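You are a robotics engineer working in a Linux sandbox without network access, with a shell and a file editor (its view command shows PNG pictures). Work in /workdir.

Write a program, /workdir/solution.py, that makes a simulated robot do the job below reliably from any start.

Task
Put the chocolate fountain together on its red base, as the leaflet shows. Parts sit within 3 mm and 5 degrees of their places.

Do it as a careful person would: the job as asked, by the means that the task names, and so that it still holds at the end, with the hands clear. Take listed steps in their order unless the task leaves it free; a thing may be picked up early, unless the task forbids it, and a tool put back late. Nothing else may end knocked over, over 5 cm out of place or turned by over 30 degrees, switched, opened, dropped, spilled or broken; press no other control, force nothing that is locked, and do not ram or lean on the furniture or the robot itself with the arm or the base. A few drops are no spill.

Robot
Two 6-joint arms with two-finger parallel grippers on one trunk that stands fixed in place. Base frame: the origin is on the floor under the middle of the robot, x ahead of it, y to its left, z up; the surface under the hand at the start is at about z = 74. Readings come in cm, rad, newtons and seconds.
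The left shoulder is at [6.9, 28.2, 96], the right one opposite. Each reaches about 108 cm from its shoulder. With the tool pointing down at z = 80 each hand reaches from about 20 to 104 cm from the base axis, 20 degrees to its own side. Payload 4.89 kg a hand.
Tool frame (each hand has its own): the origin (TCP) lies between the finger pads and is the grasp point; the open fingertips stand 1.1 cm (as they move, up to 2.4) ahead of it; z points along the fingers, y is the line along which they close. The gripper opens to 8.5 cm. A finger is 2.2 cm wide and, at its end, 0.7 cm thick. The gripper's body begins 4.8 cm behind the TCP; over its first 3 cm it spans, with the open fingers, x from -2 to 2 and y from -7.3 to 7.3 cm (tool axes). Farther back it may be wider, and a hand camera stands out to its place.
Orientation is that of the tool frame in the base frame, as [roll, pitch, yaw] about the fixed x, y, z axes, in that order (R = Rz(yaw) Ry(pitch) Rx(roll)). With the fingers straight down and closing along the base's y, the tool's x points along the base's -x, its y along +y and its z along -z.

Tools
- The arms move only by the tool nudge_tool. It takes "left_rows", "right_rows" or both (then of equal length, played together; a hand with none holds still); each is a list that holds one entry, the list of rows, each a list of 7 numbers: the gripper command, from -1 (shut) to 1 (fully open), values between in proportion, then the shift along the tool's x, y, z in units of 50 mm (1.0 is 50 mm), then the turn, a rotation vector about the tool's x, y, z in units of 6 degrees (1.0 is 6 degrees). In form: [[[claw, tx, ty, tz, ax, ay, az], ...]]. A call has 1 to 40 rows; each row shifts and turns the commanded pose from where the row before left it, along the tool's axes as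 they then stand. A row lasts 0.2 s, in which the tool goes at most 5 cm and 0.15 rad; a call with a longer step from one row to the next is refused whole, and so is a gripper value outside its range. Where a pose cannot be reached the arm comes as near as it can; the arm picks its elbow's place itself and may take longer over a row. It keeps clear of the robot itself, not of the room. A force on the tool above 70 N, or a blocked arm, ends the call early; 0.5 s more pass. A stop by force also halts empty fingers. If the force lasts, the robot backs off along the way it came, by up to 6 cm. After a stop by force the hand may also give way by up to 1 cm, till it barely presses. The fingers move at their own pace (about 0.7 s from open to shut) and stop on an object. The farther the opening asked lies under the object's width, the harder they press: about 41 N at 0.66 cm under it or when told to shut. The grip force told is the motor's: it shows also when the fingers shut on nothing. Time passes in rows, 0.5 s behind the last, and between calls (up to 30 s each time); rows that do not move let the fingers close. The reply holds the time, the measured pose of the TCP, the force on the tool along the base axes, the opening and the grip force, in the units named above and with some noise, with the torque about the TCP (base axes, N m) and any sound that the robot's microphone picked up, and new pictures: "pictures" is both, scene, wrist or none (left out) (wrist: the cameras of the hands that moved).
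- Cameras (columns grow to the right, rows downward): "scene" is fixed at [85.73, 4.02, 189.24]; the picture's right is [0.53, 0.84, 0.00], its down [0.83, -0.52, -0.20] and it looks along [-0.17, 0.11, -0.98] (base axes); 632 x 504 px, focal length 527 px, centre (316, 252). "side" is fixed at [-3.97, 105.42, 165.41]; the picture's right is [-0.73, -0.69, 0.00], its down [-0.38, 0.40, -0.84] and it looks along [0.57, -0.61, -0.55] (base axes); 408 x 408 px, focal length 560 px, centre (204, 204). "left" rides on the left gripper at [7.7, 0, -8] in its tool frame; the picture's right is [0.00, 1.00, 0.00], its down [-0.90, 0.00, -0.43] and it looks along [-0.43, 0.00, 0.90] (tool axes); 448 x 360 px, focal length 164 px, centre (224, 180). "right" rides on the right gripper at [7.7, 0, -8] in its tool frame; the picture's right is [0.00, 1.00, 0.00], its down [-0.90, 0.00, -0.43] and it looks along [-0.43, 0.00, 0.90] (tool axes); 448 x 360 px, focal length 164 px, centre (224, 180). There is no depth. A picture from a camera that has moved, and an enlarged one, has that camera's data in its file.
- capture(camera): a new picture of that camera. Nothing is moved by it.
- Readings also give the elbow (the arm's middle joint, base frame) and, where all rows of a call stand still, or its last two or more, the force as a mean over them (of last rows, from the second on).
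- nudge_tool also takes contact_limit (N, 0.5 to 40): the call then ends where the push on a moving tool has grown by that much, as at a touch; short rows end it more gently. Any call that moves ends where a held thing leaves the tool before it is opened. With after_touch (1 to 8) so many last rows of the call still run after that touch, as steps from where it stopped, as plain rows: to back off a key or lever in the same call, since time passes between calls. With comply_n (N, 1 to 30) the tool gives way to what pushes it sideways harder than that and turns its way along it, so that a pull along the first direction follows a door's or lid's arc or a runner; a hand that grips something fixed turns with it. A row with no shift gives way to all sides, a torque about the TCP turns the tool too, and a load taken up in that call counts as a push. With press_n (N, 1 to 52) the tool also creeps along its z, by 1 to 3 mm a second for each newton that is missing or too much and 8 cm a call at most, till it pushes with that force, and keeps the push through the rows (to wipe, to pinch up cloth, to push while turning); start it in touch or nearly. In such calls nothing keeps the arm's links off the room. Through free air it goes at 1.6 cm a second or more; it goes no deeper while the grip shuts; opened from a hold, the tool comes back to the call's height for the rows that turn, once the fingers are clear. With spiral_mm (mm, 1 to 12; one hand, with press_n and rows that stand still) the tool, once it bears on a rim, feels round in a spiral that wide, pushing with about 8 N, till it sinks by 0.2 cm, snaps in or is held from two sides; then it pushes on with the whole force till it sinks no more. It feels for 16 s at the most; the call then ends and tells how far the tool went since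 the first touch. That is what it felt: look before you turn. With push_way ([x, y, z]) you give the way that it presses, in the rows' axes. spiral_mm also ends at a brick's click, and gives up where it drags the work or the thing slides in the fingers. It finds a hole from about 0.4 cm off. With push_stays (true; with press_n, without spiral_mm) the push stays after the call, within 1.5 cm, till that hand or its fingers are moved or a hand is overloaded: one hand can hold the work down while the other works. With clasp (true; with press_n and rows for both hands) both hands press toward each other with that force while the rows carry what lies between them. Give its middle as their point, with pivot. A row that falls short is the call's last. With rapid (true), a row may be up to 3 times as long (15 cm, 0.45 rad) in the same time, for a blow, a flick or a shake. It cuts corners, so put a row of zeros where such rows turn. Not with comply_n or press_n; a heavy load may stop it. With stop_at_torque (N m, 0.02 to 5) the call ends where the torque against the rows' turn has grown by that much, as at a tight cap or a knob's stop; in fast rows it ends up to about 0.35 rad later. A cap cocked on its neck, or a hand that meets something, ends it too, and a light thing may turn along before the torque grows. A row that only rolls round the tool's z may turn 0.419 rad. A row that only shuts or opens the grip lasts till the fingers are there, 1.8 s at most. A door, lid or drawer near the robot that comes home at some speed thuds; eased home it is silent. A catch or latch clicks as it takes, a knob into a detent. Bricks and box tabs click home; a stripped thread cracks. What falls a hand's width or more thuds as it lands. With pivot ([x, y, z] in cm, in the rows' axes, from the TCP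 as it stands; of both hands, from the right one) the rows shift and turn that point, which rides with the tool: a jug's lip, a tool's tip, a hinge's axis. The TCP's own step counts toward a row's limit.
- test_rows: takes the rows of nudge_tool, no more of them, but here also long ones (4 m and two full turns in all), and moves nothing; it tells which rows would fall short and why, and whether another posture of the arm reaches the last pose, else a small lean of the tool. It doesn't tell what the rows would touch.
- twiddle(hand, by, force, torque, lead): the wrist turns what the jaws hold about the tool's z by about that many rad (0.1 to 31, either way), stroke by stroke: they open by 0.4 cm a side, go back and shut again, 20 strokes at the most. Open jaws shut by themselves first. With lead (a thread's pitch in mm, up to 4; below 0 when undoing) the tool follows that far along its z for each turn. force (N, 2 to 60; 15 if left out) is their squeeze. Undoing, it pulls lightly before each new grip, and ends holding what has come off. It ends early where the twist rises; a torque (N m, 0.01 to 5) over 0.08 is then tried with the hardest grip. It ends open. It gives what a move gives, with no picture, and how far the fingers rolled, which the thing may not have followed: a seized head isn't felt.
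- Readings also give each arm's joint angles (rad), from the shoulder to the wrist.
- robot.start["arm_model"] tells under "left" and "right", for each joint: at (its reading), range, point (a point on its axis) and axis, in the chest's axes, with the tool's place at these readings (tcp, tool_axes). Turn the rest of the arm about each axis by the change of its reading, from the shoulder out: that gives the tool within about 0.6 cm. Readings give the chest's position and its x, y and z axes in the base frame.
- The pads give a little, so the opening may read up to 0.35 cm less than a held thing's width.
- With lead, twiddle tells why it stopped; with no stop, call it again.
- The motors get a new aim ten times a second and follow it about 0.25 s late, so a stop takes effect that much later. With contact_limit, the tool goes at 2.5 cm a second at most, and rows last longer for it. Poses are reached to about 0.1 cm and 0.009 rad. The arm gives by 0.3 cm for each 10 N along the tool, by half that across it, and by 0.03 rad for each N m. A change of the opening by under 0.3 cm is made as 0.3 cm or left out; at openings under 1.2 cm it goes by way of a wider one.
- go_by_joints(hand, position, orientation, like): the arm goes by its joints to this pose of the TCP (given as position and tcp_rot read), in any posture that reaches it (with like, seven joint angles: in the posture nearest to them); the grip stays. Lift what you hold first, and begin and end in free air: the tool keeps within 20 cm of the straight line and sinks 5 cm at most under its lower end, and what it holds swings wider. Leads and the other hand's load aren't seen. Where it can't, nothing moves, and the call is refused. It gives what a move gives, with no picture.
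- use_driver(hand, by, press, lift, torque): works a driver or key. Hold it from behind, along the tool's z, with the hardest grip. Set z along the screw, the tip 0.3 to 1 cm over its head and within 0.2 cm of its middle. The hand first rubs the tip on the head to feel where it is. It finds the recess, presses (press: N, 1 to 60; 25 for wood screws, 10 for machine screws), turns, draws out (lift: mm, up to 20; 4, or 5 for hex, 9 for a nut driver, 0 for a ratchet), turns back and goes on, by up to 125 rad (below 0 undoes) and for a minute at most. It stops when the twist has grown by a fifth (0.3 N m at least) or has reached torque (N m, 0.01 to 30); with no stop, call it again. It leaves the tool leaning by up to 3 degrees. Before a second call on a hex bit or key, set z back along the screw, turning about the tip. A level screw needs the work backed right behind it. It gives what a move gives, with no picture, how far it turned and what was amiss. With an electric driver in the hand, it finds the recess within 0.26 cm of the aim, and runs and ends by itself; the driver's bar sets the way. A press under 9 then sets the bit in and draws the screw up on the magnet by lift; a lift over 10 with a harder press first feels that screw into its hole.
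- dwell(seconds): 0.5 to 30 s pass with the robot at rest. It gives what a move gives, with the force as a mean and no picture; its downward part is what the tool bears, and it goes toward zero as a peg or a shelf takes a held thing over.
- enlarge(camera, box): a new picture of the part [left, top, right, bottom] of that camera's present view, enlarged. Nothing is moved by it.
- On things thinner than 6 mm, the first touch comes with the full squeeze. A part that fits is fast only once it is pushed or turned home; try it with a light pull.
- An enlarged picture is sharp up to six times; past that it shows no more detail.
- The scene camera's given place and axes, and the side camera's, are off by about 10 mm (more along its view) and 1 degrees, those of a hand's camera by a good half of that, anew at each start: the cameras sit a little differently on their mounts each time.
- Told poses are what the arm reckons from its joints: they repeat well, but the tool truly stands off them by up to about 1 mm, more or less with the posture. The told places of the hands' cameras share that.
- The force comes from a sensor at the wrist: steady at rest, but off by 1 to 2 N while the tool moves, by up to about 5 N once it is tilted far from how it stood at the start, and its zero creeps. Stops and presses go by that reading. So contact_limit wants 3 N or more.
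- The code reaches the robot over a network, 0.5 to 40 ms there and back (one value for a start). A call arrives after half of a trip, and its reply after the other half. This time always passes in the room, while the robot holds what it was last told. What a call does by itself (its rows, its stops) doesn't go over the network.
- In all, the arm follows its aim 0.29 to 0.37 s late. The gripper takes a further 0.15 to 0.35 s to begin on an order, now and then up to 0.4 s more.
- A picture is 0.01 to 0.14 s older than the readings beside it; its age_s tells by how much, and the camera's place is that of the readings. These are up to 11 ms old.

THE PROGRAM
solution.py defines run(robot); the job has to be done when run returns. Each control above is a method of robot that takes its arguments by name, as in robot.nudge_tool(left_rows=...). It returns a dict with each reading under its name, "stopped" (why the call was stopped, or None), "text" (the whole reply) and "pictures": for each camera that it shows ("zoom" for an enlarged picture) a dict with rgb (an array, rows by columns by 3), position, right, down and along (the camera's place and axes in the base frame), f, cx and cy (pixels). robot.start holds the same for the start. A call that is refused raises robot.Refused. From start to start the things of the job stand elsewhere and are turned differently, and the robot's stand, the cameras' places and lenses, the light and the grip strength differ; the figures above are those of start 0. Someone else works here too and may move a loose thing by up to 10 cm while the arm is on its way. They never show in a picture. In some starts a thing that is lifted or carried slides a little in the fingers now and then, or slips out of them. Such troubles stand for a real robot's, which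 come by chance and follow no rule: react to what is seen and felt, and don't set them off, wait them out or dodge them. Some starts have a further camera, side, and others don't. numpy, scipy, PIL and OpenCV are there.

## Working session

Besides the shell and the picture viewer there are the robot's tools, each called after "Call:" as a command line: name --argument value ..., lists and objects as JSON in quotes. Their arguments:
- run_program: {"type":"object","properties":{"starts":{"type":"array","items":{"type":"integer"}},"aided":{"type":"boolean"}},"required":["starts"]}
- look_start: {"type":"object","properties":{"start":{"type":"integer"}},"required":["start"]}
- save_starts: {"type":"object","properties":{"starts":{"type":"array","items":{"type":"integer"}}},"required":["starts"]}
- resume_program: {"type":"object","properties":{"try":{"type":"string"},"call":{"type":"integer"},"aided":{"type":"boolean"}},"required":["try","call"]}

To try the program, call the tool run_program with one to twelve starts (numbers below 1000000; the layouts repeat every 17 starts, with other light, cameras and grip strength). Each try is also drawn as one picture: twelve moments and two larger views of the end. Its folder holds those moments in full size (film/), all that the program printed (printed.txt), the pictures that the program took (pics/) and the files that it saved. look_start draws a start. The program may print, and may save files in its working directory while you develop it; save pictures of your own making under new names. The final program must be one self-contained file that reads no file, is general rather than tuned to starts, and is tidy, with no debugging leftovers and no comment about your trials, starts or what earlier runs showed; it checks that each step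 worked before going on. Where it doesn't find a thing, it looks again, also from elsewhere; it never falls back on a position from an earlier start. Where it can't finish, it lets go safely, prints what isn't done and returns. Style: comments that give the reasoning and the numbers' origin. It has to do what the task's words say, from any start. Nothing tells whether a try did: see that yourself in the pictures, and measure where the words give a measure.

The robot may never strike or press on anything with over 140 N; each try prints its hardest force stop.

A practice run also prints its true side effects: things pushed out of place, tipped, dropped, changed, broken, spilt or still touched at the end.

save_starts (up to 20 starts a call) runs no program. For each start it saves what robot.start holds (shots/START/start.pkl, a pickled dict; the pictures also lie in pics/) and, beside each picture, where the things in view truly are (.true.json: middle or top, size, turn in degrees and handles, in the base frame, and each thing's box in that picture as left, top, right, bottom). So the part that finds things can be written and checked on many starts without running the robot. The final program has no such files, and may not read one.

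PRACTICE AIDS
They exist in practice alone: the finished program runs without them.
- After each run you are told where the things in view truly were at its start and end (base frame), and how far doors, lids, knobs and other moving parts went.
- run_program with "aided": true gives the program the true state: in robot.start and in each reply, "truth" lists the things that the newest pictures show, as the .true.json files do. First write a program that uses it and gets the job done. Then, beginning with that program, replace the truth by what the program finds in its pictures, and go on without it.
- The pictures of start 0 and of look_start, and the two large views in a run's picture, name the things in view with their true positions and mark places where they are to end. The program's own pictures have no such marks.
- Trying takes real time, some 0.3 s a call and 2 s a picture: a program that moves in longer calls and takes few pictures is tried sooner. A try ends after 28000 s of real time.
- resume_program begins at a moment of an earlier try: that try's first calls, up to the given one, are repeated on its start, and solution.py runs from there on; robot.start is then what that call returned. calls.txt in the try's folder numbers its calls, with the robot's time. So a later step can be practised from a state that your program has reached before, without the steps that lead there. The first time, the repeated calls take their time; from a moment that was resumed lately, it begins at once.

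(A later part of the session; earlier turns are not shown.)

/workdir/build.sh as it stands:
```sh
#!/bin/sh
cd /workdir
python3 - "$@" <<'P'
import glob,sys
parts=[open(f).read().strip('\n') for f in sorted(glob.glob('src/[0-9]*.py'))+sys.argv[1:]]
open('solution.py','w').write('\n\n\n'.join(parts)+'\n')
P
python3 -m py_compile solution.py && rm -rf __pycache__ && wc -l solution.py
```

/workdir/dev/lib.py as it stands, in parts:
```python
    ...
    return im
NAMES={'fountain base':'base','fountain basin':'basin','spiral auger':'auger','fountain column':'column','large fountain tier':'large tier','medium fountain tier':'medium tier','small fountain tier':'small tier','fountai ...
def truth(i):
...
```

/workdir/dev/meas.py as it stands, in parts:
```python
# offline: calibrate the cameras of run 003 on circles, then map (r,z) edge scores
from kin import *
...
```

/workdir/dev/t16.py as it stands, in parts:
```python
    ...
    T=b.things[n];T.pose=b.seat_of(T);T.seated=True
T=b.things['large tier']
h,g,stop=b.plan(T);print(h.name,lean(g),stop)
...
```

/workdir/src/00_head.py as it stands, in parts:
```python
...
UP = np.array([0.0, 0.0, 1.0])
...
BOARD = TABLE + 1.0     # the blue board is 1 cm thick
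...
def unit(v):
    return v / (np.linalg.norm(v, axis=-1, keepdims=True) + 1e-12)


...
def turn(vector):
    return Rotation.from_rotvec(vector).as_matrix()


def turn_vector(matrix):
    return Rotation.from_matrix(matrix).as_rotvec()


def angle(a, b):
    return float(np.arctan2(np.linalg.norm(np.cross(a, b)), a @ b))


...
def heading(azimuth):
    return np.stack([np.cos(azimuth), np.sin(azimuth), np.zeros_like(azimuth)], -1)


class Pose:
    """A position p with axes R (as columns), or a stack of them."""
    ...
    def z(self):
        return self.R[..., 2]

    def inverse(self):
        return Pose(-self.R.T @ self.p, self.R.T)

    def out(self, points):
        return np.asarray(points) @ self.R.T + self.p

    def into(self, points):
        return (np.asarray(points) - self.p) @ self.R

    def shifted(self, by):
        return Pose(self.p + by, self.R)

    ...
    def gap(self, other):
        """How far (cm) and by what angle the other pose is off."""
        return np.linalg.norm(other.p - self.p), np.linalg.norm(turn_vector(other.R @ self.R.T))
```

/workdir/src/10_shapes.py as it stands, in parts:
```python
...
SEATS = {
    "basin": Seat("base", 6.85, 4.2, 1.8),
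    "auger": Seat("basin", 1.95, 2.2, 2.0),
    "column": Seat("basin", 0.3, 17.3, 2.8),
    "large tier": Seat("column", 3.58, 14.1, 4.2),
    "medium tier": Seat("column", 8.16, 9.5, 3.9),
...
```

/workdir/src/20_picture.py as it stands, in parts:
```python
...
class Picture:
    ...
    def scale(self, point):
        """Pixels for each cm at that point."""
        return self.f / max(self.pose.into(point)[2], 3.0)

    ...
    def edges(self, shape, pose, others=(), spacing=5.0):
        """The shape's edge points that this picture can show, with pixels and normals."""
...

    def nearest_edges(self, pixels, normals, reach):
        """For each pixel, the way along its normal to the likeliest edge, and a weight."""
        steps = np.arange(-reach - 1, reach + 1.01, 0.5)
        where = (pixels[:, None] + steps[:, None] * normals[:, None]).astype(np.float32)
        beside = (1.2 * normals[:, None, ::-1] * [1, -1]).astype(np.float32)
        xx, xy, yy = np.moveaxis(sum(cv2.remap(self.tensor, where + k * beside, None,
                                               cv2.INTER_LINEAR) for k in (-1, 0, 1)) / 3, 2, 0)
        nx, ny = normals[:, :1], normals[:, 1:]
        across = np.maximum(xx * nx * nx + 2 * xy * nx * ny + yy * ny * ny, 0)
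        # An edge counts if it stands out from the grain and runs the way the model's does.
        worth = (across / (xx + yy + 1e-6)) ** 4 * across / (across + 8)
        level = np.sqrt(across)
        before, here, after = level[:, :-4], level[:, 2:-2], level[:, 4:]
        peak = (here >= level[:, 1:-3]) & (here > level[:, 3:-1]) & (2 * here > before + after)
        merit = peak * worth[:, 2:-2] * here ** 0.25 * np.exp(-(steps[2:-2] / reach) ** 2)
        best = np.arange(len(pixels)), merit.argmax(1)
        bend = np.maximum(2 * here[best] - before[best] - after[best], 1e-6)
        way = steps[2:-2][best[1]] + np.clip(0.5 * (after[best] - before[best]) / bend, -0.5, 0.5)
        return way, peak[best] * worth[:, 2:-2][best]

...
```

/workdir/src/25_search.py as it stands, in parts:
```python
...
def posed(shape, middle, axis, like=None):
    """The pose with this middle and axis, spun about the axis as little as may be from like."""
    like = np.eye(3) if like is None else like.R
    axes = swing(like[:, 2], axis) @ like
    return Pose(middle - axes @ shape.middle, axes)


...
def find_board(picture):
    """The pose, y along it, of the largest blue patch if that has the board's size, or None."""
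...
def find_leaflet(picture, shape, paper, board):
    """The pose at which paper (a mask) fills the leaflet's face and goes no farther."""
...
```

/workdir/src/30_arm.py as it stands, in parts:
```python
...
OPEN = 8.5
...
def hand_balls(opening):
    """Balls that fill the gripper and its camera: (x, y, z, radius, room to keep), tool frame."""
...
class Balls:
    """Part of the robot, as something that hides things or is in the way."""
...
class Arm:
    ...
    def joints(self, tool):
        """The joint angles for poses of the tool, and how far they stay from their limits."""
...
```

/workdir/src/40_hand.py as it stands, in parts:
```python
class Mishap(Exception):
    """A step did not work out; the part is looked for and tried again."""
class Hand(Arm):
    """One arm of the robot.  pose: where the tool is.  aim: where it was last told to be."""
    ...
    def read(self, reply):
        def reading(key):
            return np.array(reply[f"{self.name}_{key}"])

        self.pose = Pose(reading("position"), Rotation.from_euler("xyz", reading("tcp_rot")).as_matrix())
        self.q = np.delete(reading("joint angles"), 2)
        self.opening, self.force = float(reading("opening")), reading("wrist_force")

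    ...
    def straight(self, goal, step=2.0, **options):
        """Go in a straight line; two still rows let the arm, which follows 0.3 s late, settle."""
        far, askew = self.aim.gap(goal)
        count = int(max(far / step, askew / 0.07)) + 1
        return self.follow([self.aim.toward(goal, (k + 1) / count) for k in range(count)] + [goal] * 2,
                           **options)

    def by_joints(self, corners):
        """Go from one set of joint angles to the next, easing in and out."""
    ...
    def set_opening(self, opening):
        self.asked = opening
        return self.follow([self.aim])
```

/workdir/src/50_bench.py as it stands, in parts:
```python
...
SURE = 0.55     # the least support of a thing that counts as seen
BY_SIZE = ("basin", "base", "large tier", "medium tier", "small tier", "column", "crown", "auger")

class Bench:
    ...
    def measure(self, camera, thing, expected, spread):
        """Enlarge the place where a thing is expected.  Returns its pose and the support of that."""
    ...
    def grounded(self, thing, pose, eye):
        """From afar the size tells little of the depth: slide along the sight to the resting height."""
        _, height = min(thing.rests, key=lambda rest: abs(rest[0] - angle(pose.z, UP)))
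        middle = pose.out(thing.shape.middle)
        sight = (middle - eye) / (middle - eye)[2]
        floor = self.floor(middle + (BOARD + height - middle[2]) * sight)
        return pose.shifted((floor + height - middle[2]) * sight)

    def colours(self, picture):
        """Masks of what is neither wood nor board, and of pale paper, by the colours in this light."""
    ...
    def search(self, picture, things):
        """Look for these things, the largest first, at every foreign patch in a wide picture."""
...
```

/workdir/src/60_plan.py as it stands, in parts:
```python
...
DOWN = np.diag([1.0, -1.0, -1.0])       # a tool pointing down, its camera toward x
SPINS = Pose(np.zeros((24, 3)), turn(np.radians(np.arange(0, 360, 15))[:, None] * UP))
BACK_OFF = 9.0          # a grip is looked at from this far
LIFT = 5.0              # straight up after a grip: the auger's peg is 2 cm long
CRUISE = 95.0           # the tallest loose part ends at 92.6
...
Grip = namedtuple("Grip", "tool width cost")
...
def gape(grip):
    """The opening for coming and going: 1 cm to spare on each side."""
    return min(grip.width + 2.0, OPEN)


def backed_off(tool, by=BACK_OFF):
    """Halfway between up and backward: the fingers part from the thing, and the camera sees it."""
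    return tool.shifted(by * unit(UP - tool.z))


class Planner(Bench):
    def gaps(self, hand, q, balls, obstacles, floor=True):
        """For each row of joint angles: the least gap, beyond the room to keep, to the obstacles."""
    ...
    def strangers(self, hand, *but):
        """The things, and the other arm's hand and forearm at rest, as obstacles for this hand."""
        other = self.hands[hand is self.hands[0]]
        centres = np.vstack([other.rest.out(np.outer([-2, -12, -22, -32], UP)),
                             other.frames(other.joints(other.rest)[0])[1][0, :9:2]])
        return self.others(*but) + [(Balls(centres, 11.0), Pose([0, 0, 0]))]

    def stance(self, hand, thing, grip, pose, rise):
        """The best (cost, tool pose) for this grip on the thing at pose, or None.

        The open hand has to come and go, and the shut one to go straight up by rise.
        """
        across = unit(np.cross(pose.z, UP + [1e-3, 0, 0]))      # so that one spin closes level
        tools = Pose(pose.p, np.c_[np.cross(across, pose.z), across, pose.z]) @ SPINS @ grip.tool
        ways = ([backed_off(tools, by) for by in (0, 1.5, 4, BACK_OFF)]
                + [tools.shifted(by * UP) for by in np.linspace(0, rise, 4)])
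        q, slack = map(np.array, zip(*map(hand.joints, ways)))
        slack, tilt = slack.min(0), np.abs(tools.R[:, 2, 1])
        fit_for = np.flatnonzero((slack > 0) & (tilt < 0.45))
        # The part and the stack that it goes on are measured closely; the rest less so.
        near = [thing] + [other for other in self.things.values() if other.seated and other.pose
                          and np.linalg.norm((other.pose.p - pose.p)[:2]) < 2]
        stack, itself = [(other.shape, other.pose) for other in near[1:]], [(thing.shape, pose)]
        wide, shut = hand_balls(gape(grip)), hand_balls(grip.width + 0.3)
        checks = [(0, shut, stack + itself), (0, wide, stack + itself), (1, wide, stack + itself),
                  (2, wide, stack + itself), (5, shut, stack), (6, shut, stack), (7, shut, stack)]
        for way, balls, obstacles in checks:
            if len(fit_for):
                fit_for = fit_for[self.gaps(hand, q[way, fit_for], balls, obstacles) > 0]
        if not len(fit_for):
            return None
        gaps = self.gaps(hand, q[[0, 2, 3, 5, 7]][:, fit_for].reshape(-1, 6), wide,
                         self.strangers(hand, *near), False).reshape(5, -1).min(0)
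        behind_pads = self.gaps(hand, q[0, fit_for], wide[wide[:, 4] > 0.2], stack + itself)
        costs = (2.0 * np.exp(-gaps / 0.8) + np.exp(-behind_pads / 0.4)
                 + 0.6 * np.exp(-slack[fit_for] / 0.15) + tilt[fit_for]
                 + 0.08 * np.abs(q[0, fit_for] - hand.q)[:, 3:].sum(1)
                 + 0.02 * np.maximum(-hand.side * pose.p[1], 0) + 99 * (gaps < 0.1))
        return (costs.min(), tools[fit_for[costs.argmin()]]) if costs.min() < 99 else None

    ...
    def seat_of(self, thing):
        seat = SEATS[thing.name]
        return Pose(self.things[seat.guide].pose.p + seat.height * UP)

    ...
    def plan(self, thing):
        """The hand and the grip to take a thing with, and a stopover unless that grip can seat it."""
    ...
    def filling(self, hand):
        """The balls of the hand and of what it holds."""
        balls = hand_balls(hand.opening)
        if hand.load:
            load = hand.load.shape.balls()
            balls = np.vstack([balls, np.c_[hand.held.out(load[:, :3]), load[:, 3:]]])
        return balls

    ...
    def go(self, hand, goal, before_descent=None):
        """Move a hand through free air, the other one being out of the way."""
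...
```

```bash
cd /workdir && cat > src/65_survey.py <<'E'
# ---------------------------------------------------------------------------------------------
# Looking round
# ---------------------------------------------------------------------------------------------

# How far a thing may be from where it is expected: sideways, in height (cm) and in lean (rad).
CLOSE, NEAR, FAR = (0.25, 0.25, 0.03), (0.6, 0.6, 0.08), (1.5, 1.0, 0.08)
GONE = 0.3      # with less support than this a thing is not where it was

# told: the camera's pose as the robot tells it.  seen: the thing's pose in the camera's frame.
Sighting = namedtuple("Sighting", "camera told thing seen")


def adjust(sightings, base):
    """Set the cameras' mounts and the things' poses so that the sightings agree.

    Returns each sighting's misfit, in units of what is usual.
    """
    cameras = list({sighting.camera: None for sighting in sightings})
    things = list({sighting.thing: None for sighting in sightings})

    def unpack(x):
        poses = Pose(x[0::2], turn(x[1::2]))
        return ({camera: poses[i] for i, camera in enumerate(cameras)},
                {thing: poses[-1 - i].shifted(thing.middle) for i, thing in enumerate(things)})

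    def misfits(x):
        mounts, middles = unpack(x.reshape(-1, 3))
        rows = []
        for camera, told, thing, seen in sightings:
            due = (told @ mounts[camera]).inverse() @ middles[thing]
            middle = seen.out(thing.shape.middle)
            off, sight = due.p - middle, unit(middle)
            # The direction to a thing is told better than its distance, and better from near.
            across, along, lean = (0.06, 0.15, 0.008) if camera.hand else (0.1, 1.5, 0.04)
            rows.append(np.r_[np.cross(sight, off) / across, sight @ off / along, (due.z - seen.z) / lean])
        return np.array(rows)

    def all_misfits(x):
        mounts, middles = unpack(x.reshape(-1, 3))
        # The mounts are off by about 1 cm and 1 degree; the base stands flat on the board.
        usual = np.tile([2.0, 2.0, 2.0, 0.03, 0.03, 0.03], len(cameras)), np.full(6 * len(things), 50.0)
        flat = middles.get(base, Pose(base.middle))
        return np.r_[misfits(x).ravel(), x / np.concatenate(usual), flat.z[:2] / 0.003,
                     (flat.p[2] - BOARD - base.shape.middle[2]) / 0.06]

    x = np.zeros(6 * (len(cameras) + len(things)))
    for loss in ("soft_l1", "cauchy"):
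        x = least_squares(all_misfits, x, loss=loss, f_scale=1.5, x_scale="jac", max_nfev=40).x
    worst = np.abs(misfits(x)).max(1)
    mounts, middles = unpack(x.reshape(-1, 3))
    for camera, mount in mounts.items():
        camera.mount = mount
    for thing, middle in middles.items():
        thing.pose = posed(thing.shape, middle.p, middle.z)
    return worst


class Surveyor(Planner):
    def stack(self):
        return [thing for thing in self.things.values() if thing.seated]

    def loose(self):
        return [self.things[name] for name in BY_SIZE if not self.things[name].seated]

    def park(self):
        for hand in self.hands:
            self.go(hand, hand.rest)

    def map_table(self, picture):
        self.board = find_board(picture)
        if self.board is None:
            raise Mishap("the board is not to be seen")
        leaflet = self.things["leaflet"]
        leaflet.pose = find_leaflet(picture, leaflet.shape, self.colours(picture)[1], self.board)

    def survey(self):
        """With the arms out of the way, check every thing's place and look for the lost ones."""
        self.park()
        picture = self.scene.picture(self.covers())
        for thing in self.loose():
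            if thing.pose and self.measure(self.scene, thing, thing.pose, CLOSE)[1] < SURE:
                thing.pose = None
        self.search(picture, [thing for thing in self.loose() if not thing.pose])

    def viewpoints(self, hand, target, count=5):
        """Poses of the tool, turned as differently as may be, with the camera 30 cm from the target."""
        leans = np.array([(x, y, 0) for x in (-0.4, 0, 0.4) for y in (-0.4, 0, 0.4)])
        axes = (SPINS.R[:, None] @ turn(leans) @ DOWN).reshape(-1, 3, 3)
        cameras = Pose(np.zeros((len(axes), 3)), axes) @ hand.camera.on_tool
        places = target - 30 * cameras.z - cameras.p
        places[:, 2] = np.maximum(places[:, 2], CRUISE + 5)
        q, slack = hand.joints(Pose(places, axes))
        free = (slack > 0.1) & (np.abs(q[:, 5]) < 1.3)
        free[free] = self.gaps(hand, q[free], hand_balls(OPEN), self.strangers(hand)) > 4
        tools, q = Pose(places[free], axes[free]), q[free]
        chosen = [np.abs(q - hand.q).sum(1).argmin()]
        while len(chosen) < count:
            apart = np.linalg.norm(tools.R[:, None] - tools.R[chosen], axis=(2, 3))
            apart += 1.5 * np.linalg.norm(tools.z[:, None] - tools.z[chosen], axis=2)
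            chosen.append(apart.min(1).argmax())
        return [tools[i] for i in sorted(chosen, key=lambda i: q[i, 5] * np.sign(-q[chosen[0], 5]))]

    def calibrate(self):
        """Learn how the cameras truly sit, by looking at the three largest things from all sides."""
        def sight(camera):
            for thing in marks:
                pose, support = self.measure(camera, thing, thing.pose, FAR)
                if support > SURE:
                    view = camera.view()
                    sightings.append(Sighting(camera, view.told, thing, view.pose.inverse() @ pose))

        base, sightings = self.things["base"], []
        marks = [self.things[name] for name in BY_SIZE[:3] if self.things[name].pose]
        picture = self.scene.picture(self.covers())
        before = picture.pose
        sight(self.scene)
        for hand in self.hands:
            for tool in self.viewpoints(hand, base.middle):
                self.go(hand, tool)
                sight(hand.camera)
        misfits = adjust(sightings, base)
        # What the fixed camera has found goes along with its corrected place.
        change = picture.pose @ before.inverse()
        self.map_table(picture)
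        for thing in self.things.values():
            if thing.pose and thing not in marks and thing.name != "leaflet":
                thing.pose = self.grounded(thing, change @ thing.pose, picture.pose.p)
        for hand in self.hands:
            views = {sighting.told.p.tobytes() for sighting, misfit in zip(sightings, misfits)
                     if sighting.camera is hand.camera and misfit < 4}
            if len(views) < 4:
                raise Mishap(f"the {hand.name} camera's views do not agree")

    def see(self, hand, thing, spreads):
        """The pose of a thing in the hand's camera, sought ever farther from where it was."""
        for spread in spreads:
            pose, support = self.measure(hand.camera, thing, thing.pose, spread)
            if support > SURE:
                return posed(thing.shape, pose.out(thing.shape.middle), pose.z, thing.pose)
        raise Mishap(f"the {hand.name} hand does not see the {thing.name}")

    def check_neighbours(self, hand, goal):
        """Anything that a shove of 10 cm could have put in the hand's way must still be in its place."""
        covers = self.covers()
        for thing in self.loose():
            if not thing.pose or thing is hand.load or self.gaps(
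                    hand, hand.joints(goal)[0], self.filling(hand), [(thing.shape, thing.pose)], False) > 10:
                continue
            shares = {camera: camera.view(covers=covers).share(thing.shape, thing.pose, self.others(thing))
                      for camera in (hand.camera, self.scene)}
            cameras = [camera for camera, share in shares.items() if share > 0.6]
            if cameras and all(self.measure(camera, thing, thing.pose, NEAR)[1] < GONE for camera in cameras):
                raise Mishap(f"the {thing.name} has been moved")
E
cat > src/70_job.py <<'E'
# ---------------------------------------------------------------------------------------------
# The job
# ---------------------------------------------------------------------------------------------

TOUCH = 4.0     # N: the force reading is off by up to 2 N while the tool moves


class Job(Surveyor):
    def begin(self):
        # The hands start well above all the parts, and their way to the rest leads upward.
        for hand in self.hands:
            hand.by_joints([hand.q, hand.joints(hand.rest)[0]])
        self.map_table(self.scene.picture(self.covers()))
        self.survey()
        self.calibrate()
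        self.things["base"].seated = True

    def fetch(self, hand, thing, grip):
        """Take a thing up, and measure how it sits in the fingers."""
        tool = self.stance(hand, thing, grip, thing.pose, LIFT)[1]
        self.go(hand, backed_off(tool), lambda: self.check_neighbours(hand, tool))
        hand.set_opening(gape(grip))
        thing.pose = self.see(hand, thing, (NEAR, FAR))
        stance = self.stance(hand, thing, grip, thing.pose, LIFT, tool)
        if stance is None:
            raise Mishap(f"the {thing.name} does not lie as planned")
        tool = stance[1]
        self.go(hand, backed_off(tool))
        hand.straight(backed_off(tool, 3.5))
        # A last look from near, which also shows if it has been moved meanwhile.
        planned, thing.pose = thing.pose, self.see(hand, thing, (CLOSE,))
        tool = thing.pose @ planned.inverse() @ tool
        hand.straight(backed_off(tool, 3.0))
        if hand.straight(tool, 0.5, contact_limit=2 * TOUCH):
            raise Mishap(f"the fingers met something on the way to the {thing.name}")
        hand.set_opening(0.0)
        if abs(hand.opening - grip.width) > 0.6:
            raise Mishap(f"the fingers did not close on the {thing.name}")
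        hand.load, hand.held = thing, hand.pose.inverse() @ thing.pose
        if hand.straight(hand.aim.shifted(LIFT * UP), 1.0):
            raise Mishap(f"the {thing.name} did not come up")
        self.see_load(hand)

    def see_load(self, hand):
        hand.load.pose = self.see(hand, hand.load, (CLOSE, (0.5, 0.5, 0.2)))
        hand.held = hand.pose.inverse() @ hand.load.pose

    def see_guide(self, hand, guide, spread):
        """Measure where a part of the stack stands; its height and its plumb axis are known."""
        pose, support = self.measure(hand.camera, guide, guide.pose, (spread, 0.1, 0.004))
        if support > SURE:
            shift = (pose.p - guide.pose.p) * [1, 1, 0]
            for thing in self.stack():
                thing.pose = thing.pose.shifted(shift)
        return support > SURE

    def lookout(self, hand, guide, hover):
        """The pose beside hover from which the load hides least of the guide."""
        load = hand.load
        asides = np.vstack([far * heading(np.arange(8) * np.pi / 4) for far in (4, 8, 12)] + [0 * UP])
        balls, obstacles = self.filling(hand), self.strangers(hand, load)

        def merit(aside):
            tool = hover.shifted(aside)
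            q, slack = hand.joints(tool)
            if aside.any() and (slack < 0 or self.gaps(hand, q, balls, obstacles) < 1.0):
                return -1.0
            fingers = Balls(tool.out(balls[:, :3]), balls[:, 3])
            others = self.others(load, guide) + [(load.shape, tool @ hand.held)]
            view = hand.camera.view(tool, [(Balls(tool.out(hand_balls(hand.opening)[:, :3]), hand_balls(hand.opening)[:, 3]), Pose([0, 0, 0]))])
            return view.share(guide.shape, guide.pose, others) - 0.025 * np.linalg.norm(aside)

        return hover.shifted(max(asides, key=merit))

    def holding_at(self, hand, height):
        """The tool's pose that holds the load plumb, this high over its seat."""
        load = hand.load
        middle = self.seat_of(load).out(load.shape.middle) + height * UP
        return posed(load.shape, middle, UP, load.pose) @ hand.held.inverse()

    def line_up(self, hand, height):
        """Bring the load to this height over its seat, looking at both till they are in line."""
        for _ in range(4):
            # The arm ends most exactly after a straight stretch without a turn.
            goal = self.holding_at(hand, height)
            if hand.straight(goal.shifted(0.8 * UP), 1.5) or hand.straight(goal):
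                raise Mishap(f"the {hand.load.name} was stopped over its seat")
            self.see_load(hand)
            self.see_guide(hand, self.things[SEATS[hand.load.name].guide], 0.15)
            far, askew = goal.gap(self.holding_at(hand, height))
            if far < 0.15 and askew < 0.015:
                return
        raise Mishap(f"the {hand.load.name} does not come in line with its seat")

    def enter(self, hand):
        """Lower the load into the narrow part of its way.  The arm gives, so 3 mm too far are 10 N."""
        tight = SEATS[hand.load.name].tight
        misses = [0 * UP, *(0.09 * heading(np.arange(6) * np.pi / 3)),
                  *(0.18 * heading(np.arange(10) * np.pi / 5))]
        for miss in misses:
            hand.straight(self.holding_at(hand, tight + 0.6).shifted(miss))
            free = hand.force
            stopped = hand.straight(self.holding_at(hand, tight - 0.35).shifted(miss), 0.5)
            if stopped:
                raise Mishap(f"the {hand.load.name} was stopped on its way in: {stopped}")
            if (hand.force - free)[2] < TOUCH:
                return
            hand.straight(hand.aim.shifted(0.9 * UP))
        raise Mishap(f"the {hand.load.name} does not go on")

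    def let_go(self, hand):
        hand.load = None
        hand.set_opening(min(hand.opening + 2.1, OPEN))
        hand.straight(backed_off(hand.aim, 2.0), 0.7)
        hand.straight(backed_off(hand.aim, BACK_OFF - 2.0))

    def seat(self, hand):
        """Put the load on its seat and see that it sits."""
        thing = hand.load
        seat = SEATS[thing.name]
        guide, rise = self.things[seat.guide], seat.free + 2.0
        stance = self.stance(hand, thing, Grip(hand.held.inverse(), hand.opening, 0), self.seat_of(thing), rise)
        if stance is None:
            raise Mishap(f"the {thing.name} cannot be seated as it is held")
        self.go(hand, self.lookout(hand, guide, stance[1].shifted(rise * UP)))
        if not any(self.see_guide(hand, guide, spread) for spread in (0.3, 1.5)):
            raise Mishap(f"the {guide.name} is not where it was")
        self.line_up(hand, rise)
        if seat.free > seat.tight + 1.0:
            if hand.straight(self.holding_at(hand, seat.tight + 1.4), 0.5, contact_limit=TOUCH):
                raise Mishap(f"the {thing.name} caught on something")
            self.line_up(hand, seat.tight + 0.6)
        self.enter(hand)
        above = thing.pose.p[2] - self.seat_of(thing).p[2]
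        if not hand.straight(hand.aim.shifted((0.4 - above) * UP), 0.45, contact_limit=2 * TOUCH):
            hand.straight(hand.aim.shifted(-0.7 * UP), 0.2, contact_limit=TOUCH)
        if thing.pose.p[2] - self.seat_of(thing).p[2] > 0.4:
            raise Mishap(f"the {thing.name} sticks above its seat")
        self.let_go(hand)
        thing.pose = self.see(hand, thing, (CLOSE, NEAR))
        off = thing.middle - self.seat_of(thing).out(thing.shape.middle)
        if np.linalg.norm(off) > 0.35 or angle(thing.pose.z, UP) > np.radians(4):
            raise Mishap(f"the {thing.name} does not sit right")
        thing.pose, thing.seated = self.seat_of(thing).shifted(off * [1, 1, 0]), True

    def put_down(self, hand, pose):
        thing = hand.load
        stance = self.stance(hand, thing, Grip(hand.held.inverse(), hand.opening, 0), pose, LIFT)
        if stance is None:
            raise Mishap(f"the {thing.name} cannot be put down as it is held")
        tool = stance[1]
        self.go(hand, tool.shifted(LIFT * UP), lambda: self.check_neighbours(hand, tool))
        self.see_load(hand)
        tool = posed(thing.shape, pose.out(thing.shape.middle), pose.z, thing.pose) @ hand.held.inverse()
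        hand.straight(tool.shifted(1.5 * UP))
        hand.straight(tool.shifted(-0.8 * UP), 0.25, contact_limit=TOUCH)
        self.let_go(hand)
        thing.pose = self.see(hand, thing, (NEAR, FAR))

    def recover(self):
        for hand in self.hands:
            if hand.load:
                raise Mishap("stop")
        self.survey()

    def assemble(self):
        self.begin()
        for name in SEATS:
            thing, tries = self.things[name], 0
            while not thing.seated:
                try:
                    hand, grip, stopover = self.plan(thing)
                    self.fetch(hand, thing, grip)
                    if stopover:
                        self.put_down(hand, stopover)
                    else:
                        self.seat(hand)
                except Mishap as mishap:
                    print(mishap)
                    tries += 1
                    if tries > 2:
                        raise
                    self.recover()
        self.park()


def run(robot):
    job = Job(robot)
    try:
        job.assemble()
    except Mishap as mishap:
        print(mishap)
E
python3 - <<'E'
s=open('/workdir/src/20_picture.py').read()
s=s.replace('''    def nearest_edges(self''','''    def share(self, shape, pose, others):
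        """How much of the shape's edges is in view."""
        everything = shape.edges(pose.into(self.pose.p), 3.0 / self.scale(pose.out(shape.middle)))[0]
        return len(self.edges(shape, pose, others, 3.0)[0]) / max(len(everything), 1)

    def nearest_edges(self''')
open('/workdir/src/20_picture.py','w').write(s)
s=open('/workdir/src/60_plan.py').read()
s=s.replace('''    def stance(self, hand, thing, grip, pose, rise):
        """The best (cost, tool pose) for this grip on the thing at pose, or None.
''','''    def stance(self, hand, thing, grip, pose, rise, like=None):
        """The best (cost, tool pose) for this grip on the thing at pose, or None.
''')
s=s.replace('''        checks = [(0, shut, stack + itself)''','''        if hand.load is thing:
            itself = []
        checks = [(0, shut, stack + itself)''')
s=s.replace('''        costs = (2.0 * np.exp''','''        costs = 0.0 if like is None else np.linalg.norm(tools.R[fit_for] - like.R, axis=(1, 2))
        costs += (2.0 * np.exp''')
open('/workdir/src/60_plan.py','w').write(s)
E
cat > dev/debug.py <<'E'
import time as _time, pickle as _pickle, traceback as _tb
np.set_printoptions(precision=2, suppress=True, linewidth=200)
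_log_file = open("log.txt", "w")
_state = {"t": 0.0, "n": 0, "truth": {}, "calls": 0, "job": None}
_NAMES = {'fountain base': 'base', 'fountain basin': 'basin', 'spiral auger': 'auger', 'fountain column': 'column', 'large fountain tier': 'large tier', 'medium fountain tier': 'medium tier', 'small fountain tier': 'small tier', 'fountain crown': 'crown'}


def _log(*a):
    print(f"[{_state['t']:6.1f} c{_state['calls']}]", *a, file=_log_file, flush=True)


class _Spy:
    def __init__(self, robot):
        self._r = robot
        self.start, self.Refused = robot.start, robot.Refused

    def __getattr__(self, name):
        f = getattr(self._r, name)

        def call(**kw):
            r = f(**kw)
            _state["calls"] += 1
            _state["t"] = r.get("t", _state["t"])
            _state["last"] = r
            if r.get("truth"):
                tr = r["truth"]
                tr = tr["things"] if isinstance(tr, dict) else tr
                _state["truth"] = {_NAMES.get(t["name"]): t for t in tr}
            if r.get("stopped"):
                _log("   STOPPED", r["stopped"])
            for line in r.get("text", "").splitlines():
                if "sound" in line.lower() or "heard" in line.lower():
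                    _log("   SOUND", line[:200])
            return r
        return call


def _draw(pic, shape, pose, others):
    im = pic.rgb.copy()
    _, u, n = pic.edges(shape, pose, others, 7.0)
    if len(u):
        w, wo = pic.nearest_edges(u, n, 2)
        for p, ok in zip(u, (wo > .3) & (np.abs(w) < 1.25)):
            cv2.circle(im, tuple((p * 16).astype(int).tolist()), 14, (0, 255, 0) if ok else (255, 0, 255), -1, cv2.LINE_AA, 4)
    return im, len(u)


_pin_down = pin_down


def pin_down(picture, shape, expected, spread, others=()):
    pose, support = _pin_down(picture, shape, expected, spread, others)
    _state["n"] += 1
    name = next((t.name for t in _state["job"].things.values() if t.shape is shape), "other")
    im, count = _draw(picture, shape, pose, others)
    cv2.imwrite(f"m{_state['n']:03d}.jpg", im[..., ::-1])
    mid = pose.out(shape.middle)
    tr = _state["truth"].get(name)
    extra = f" ERR {mid - tr['centre']} tilt {tr['tilt']}" if tr else ""
    _log(f"  m{_state['n']:03d} {picture.camera.name} {name} s={support:.2f} n={count} sp={spread[0]} mid={mid} d={mid - expected.out(shape.middle)} ax={100 * pose.z}{extra}")
    names = {id(t.shape): t.name for t in _state["job"].things.values()}
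    _pickle.dump(dict(name=name, cam=picture.camera.name, call=_state["calls"], told=(picture.told.p, picture.told.R), mount=(picture.camera.mount.p, picture.camera.mount.R),
                      f=picture.f, centre=picture.centre, png=cv2.imencode(".png", picture.rgb)[1], expected=(expected.p, expected.R), pose=(pose.p, pose.R), spread=spread, support=support,
                      others=[(names.get(id(s)), p.p, p.R) for s, p in others], covers=[(b.centres, b.radii) for b, _ in picture.covers], truth=tr), _meas_file)
    _meas_file.flush()
    return pose, support


_meas_file = open("meas.pkl", "wb")
_follow = Hand.follow


def _follow_logged(self, poses, **options):
    want = poses[-1]
    r = _follow(self, poses, **options)
    _log(f"   {self.name} {len(poses)} rows {options or ''} at {self.pose.p} off {10 * (self.pose.p - want.p)}mm rot {1000 * turn_vector(self.pose.R @ want.R.T)} F {self.force} open {self.opening:.2f} {r or ''}")
    return r


Hand.follow = _follow_logged


def _trace(cls, name):
    f = getattr(cls, name)

    def traced(self, *a, **k):
        _state["job"] = self
        _log(name.upper(), *[getattr(x, "name", x if isinstance(x, (int, float)) else "") for x in a])
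        t = _time.process_time()
        try:
            r = f(self, *a, **k)
        except Mishap as e:
            _log("MISHAP in", name, e)
            raise
        if name == "plan":
            _log("  plan:", r[0].name, round(np.degrees(np.arctan2(r[1].tool.z[0], -r[1].tool.z[2]))), r[1].width, r[2] and (r[2].p, r[2].z), f"cpu {_time.process_time() - t:.1f}")
        return r
    setattr(cls, name, traced)


for _n in ("begin", "survey", "calibrate", "plan", "fetch", "seat", "line_up", "enter", "let_go", "put_down", "recover", "check_neighbours", "park"):
    if hasattr(Job, _n):
        _trace(Job, _n)
_adjust = adjust


def adjust(sightings, base):
    r = _adjust(sightings, base)
    _log("misfits", r)
    for c in {s.camera for s in sightings}:
        _log("mount", c.name, c.mount.p, 1000 * turn_vector(c.mount.R))
    for t in {s.thing for s in sightings}:
        _log("mark", t.name, t.middle, 100 * t.pose.z)
    return r


_run = run


def run(robot):
    try:
        _run(_Spy(robot))
    except Exception:
        _log(_tb.format_exc())
        print(_tb.format_exc()[-600:])
    _log("END")
E
./build.sh dev/debug.py
```

```text
1655 solution.py
```

Call:
run_program --starts '[0]' --aided true

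```text
start 0: the program ran to its end; ended at 271 s after 190 calls; force stops 0; side effects: fountain large is still touched; picture: runs/007_start0/film.png
truly, at the start (base frame, cm): fountain base middle [71.5, 10.0, 80.5], turned -90.0 degrees; fountain basin middle [73.5, -11.5, 76.6], turned -90.0 degrees; spiral auger middle [64.0, -25.0, 83.4], turned -90.0 degrees; fountain column middle [79.5, -28.5, 83.8], turned 165.0 degrees; large fountain tier middle [77.0, 30.0, 77.2], turned -90.0 degrees; medium fountain tier middle [65.5, 43.5, 77.0], turned -90.0 degrees; small fountain tier middle [56.0, 26.4, 76.8], turned -171.0 degrees; fountain crown middle [78.5, 51.7, 76.7], turned -131.0 degrees; blue fountain board middle [71.5, 10.0, 75.8], turned -90.0 degrees
truly, at the end (base frame, cm): fountain base middle [71.5, 10.0, 80.5], turned -90.0 degrees; fountain basin middle [71.4, 10.0, 83.6], turned -104.0 degrees; spiral auger middle [71.5, 10.0, 91.6], turned -133.0 degrees; fountain column middle [71.4, 10.1, 91.2], turned -180.0 degrees; large fountain tier middle [71.4, 10.2, 104.3], turned -105.0 degrees; medium fountain tier middle [65.5, 43.5, 77.0], turned -90.0 degrees; small fountain tier middle [56.0, 26.4, 76.8], turned -171.0 degrees; fountain crown middle [78.5, 51.7, 76.7], turned -131.0 degrees; blue fountain board middle [71.5, 10.0, 75.8], turned -90.0 degrees
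the large tier does not come in line with its seat
stop
```

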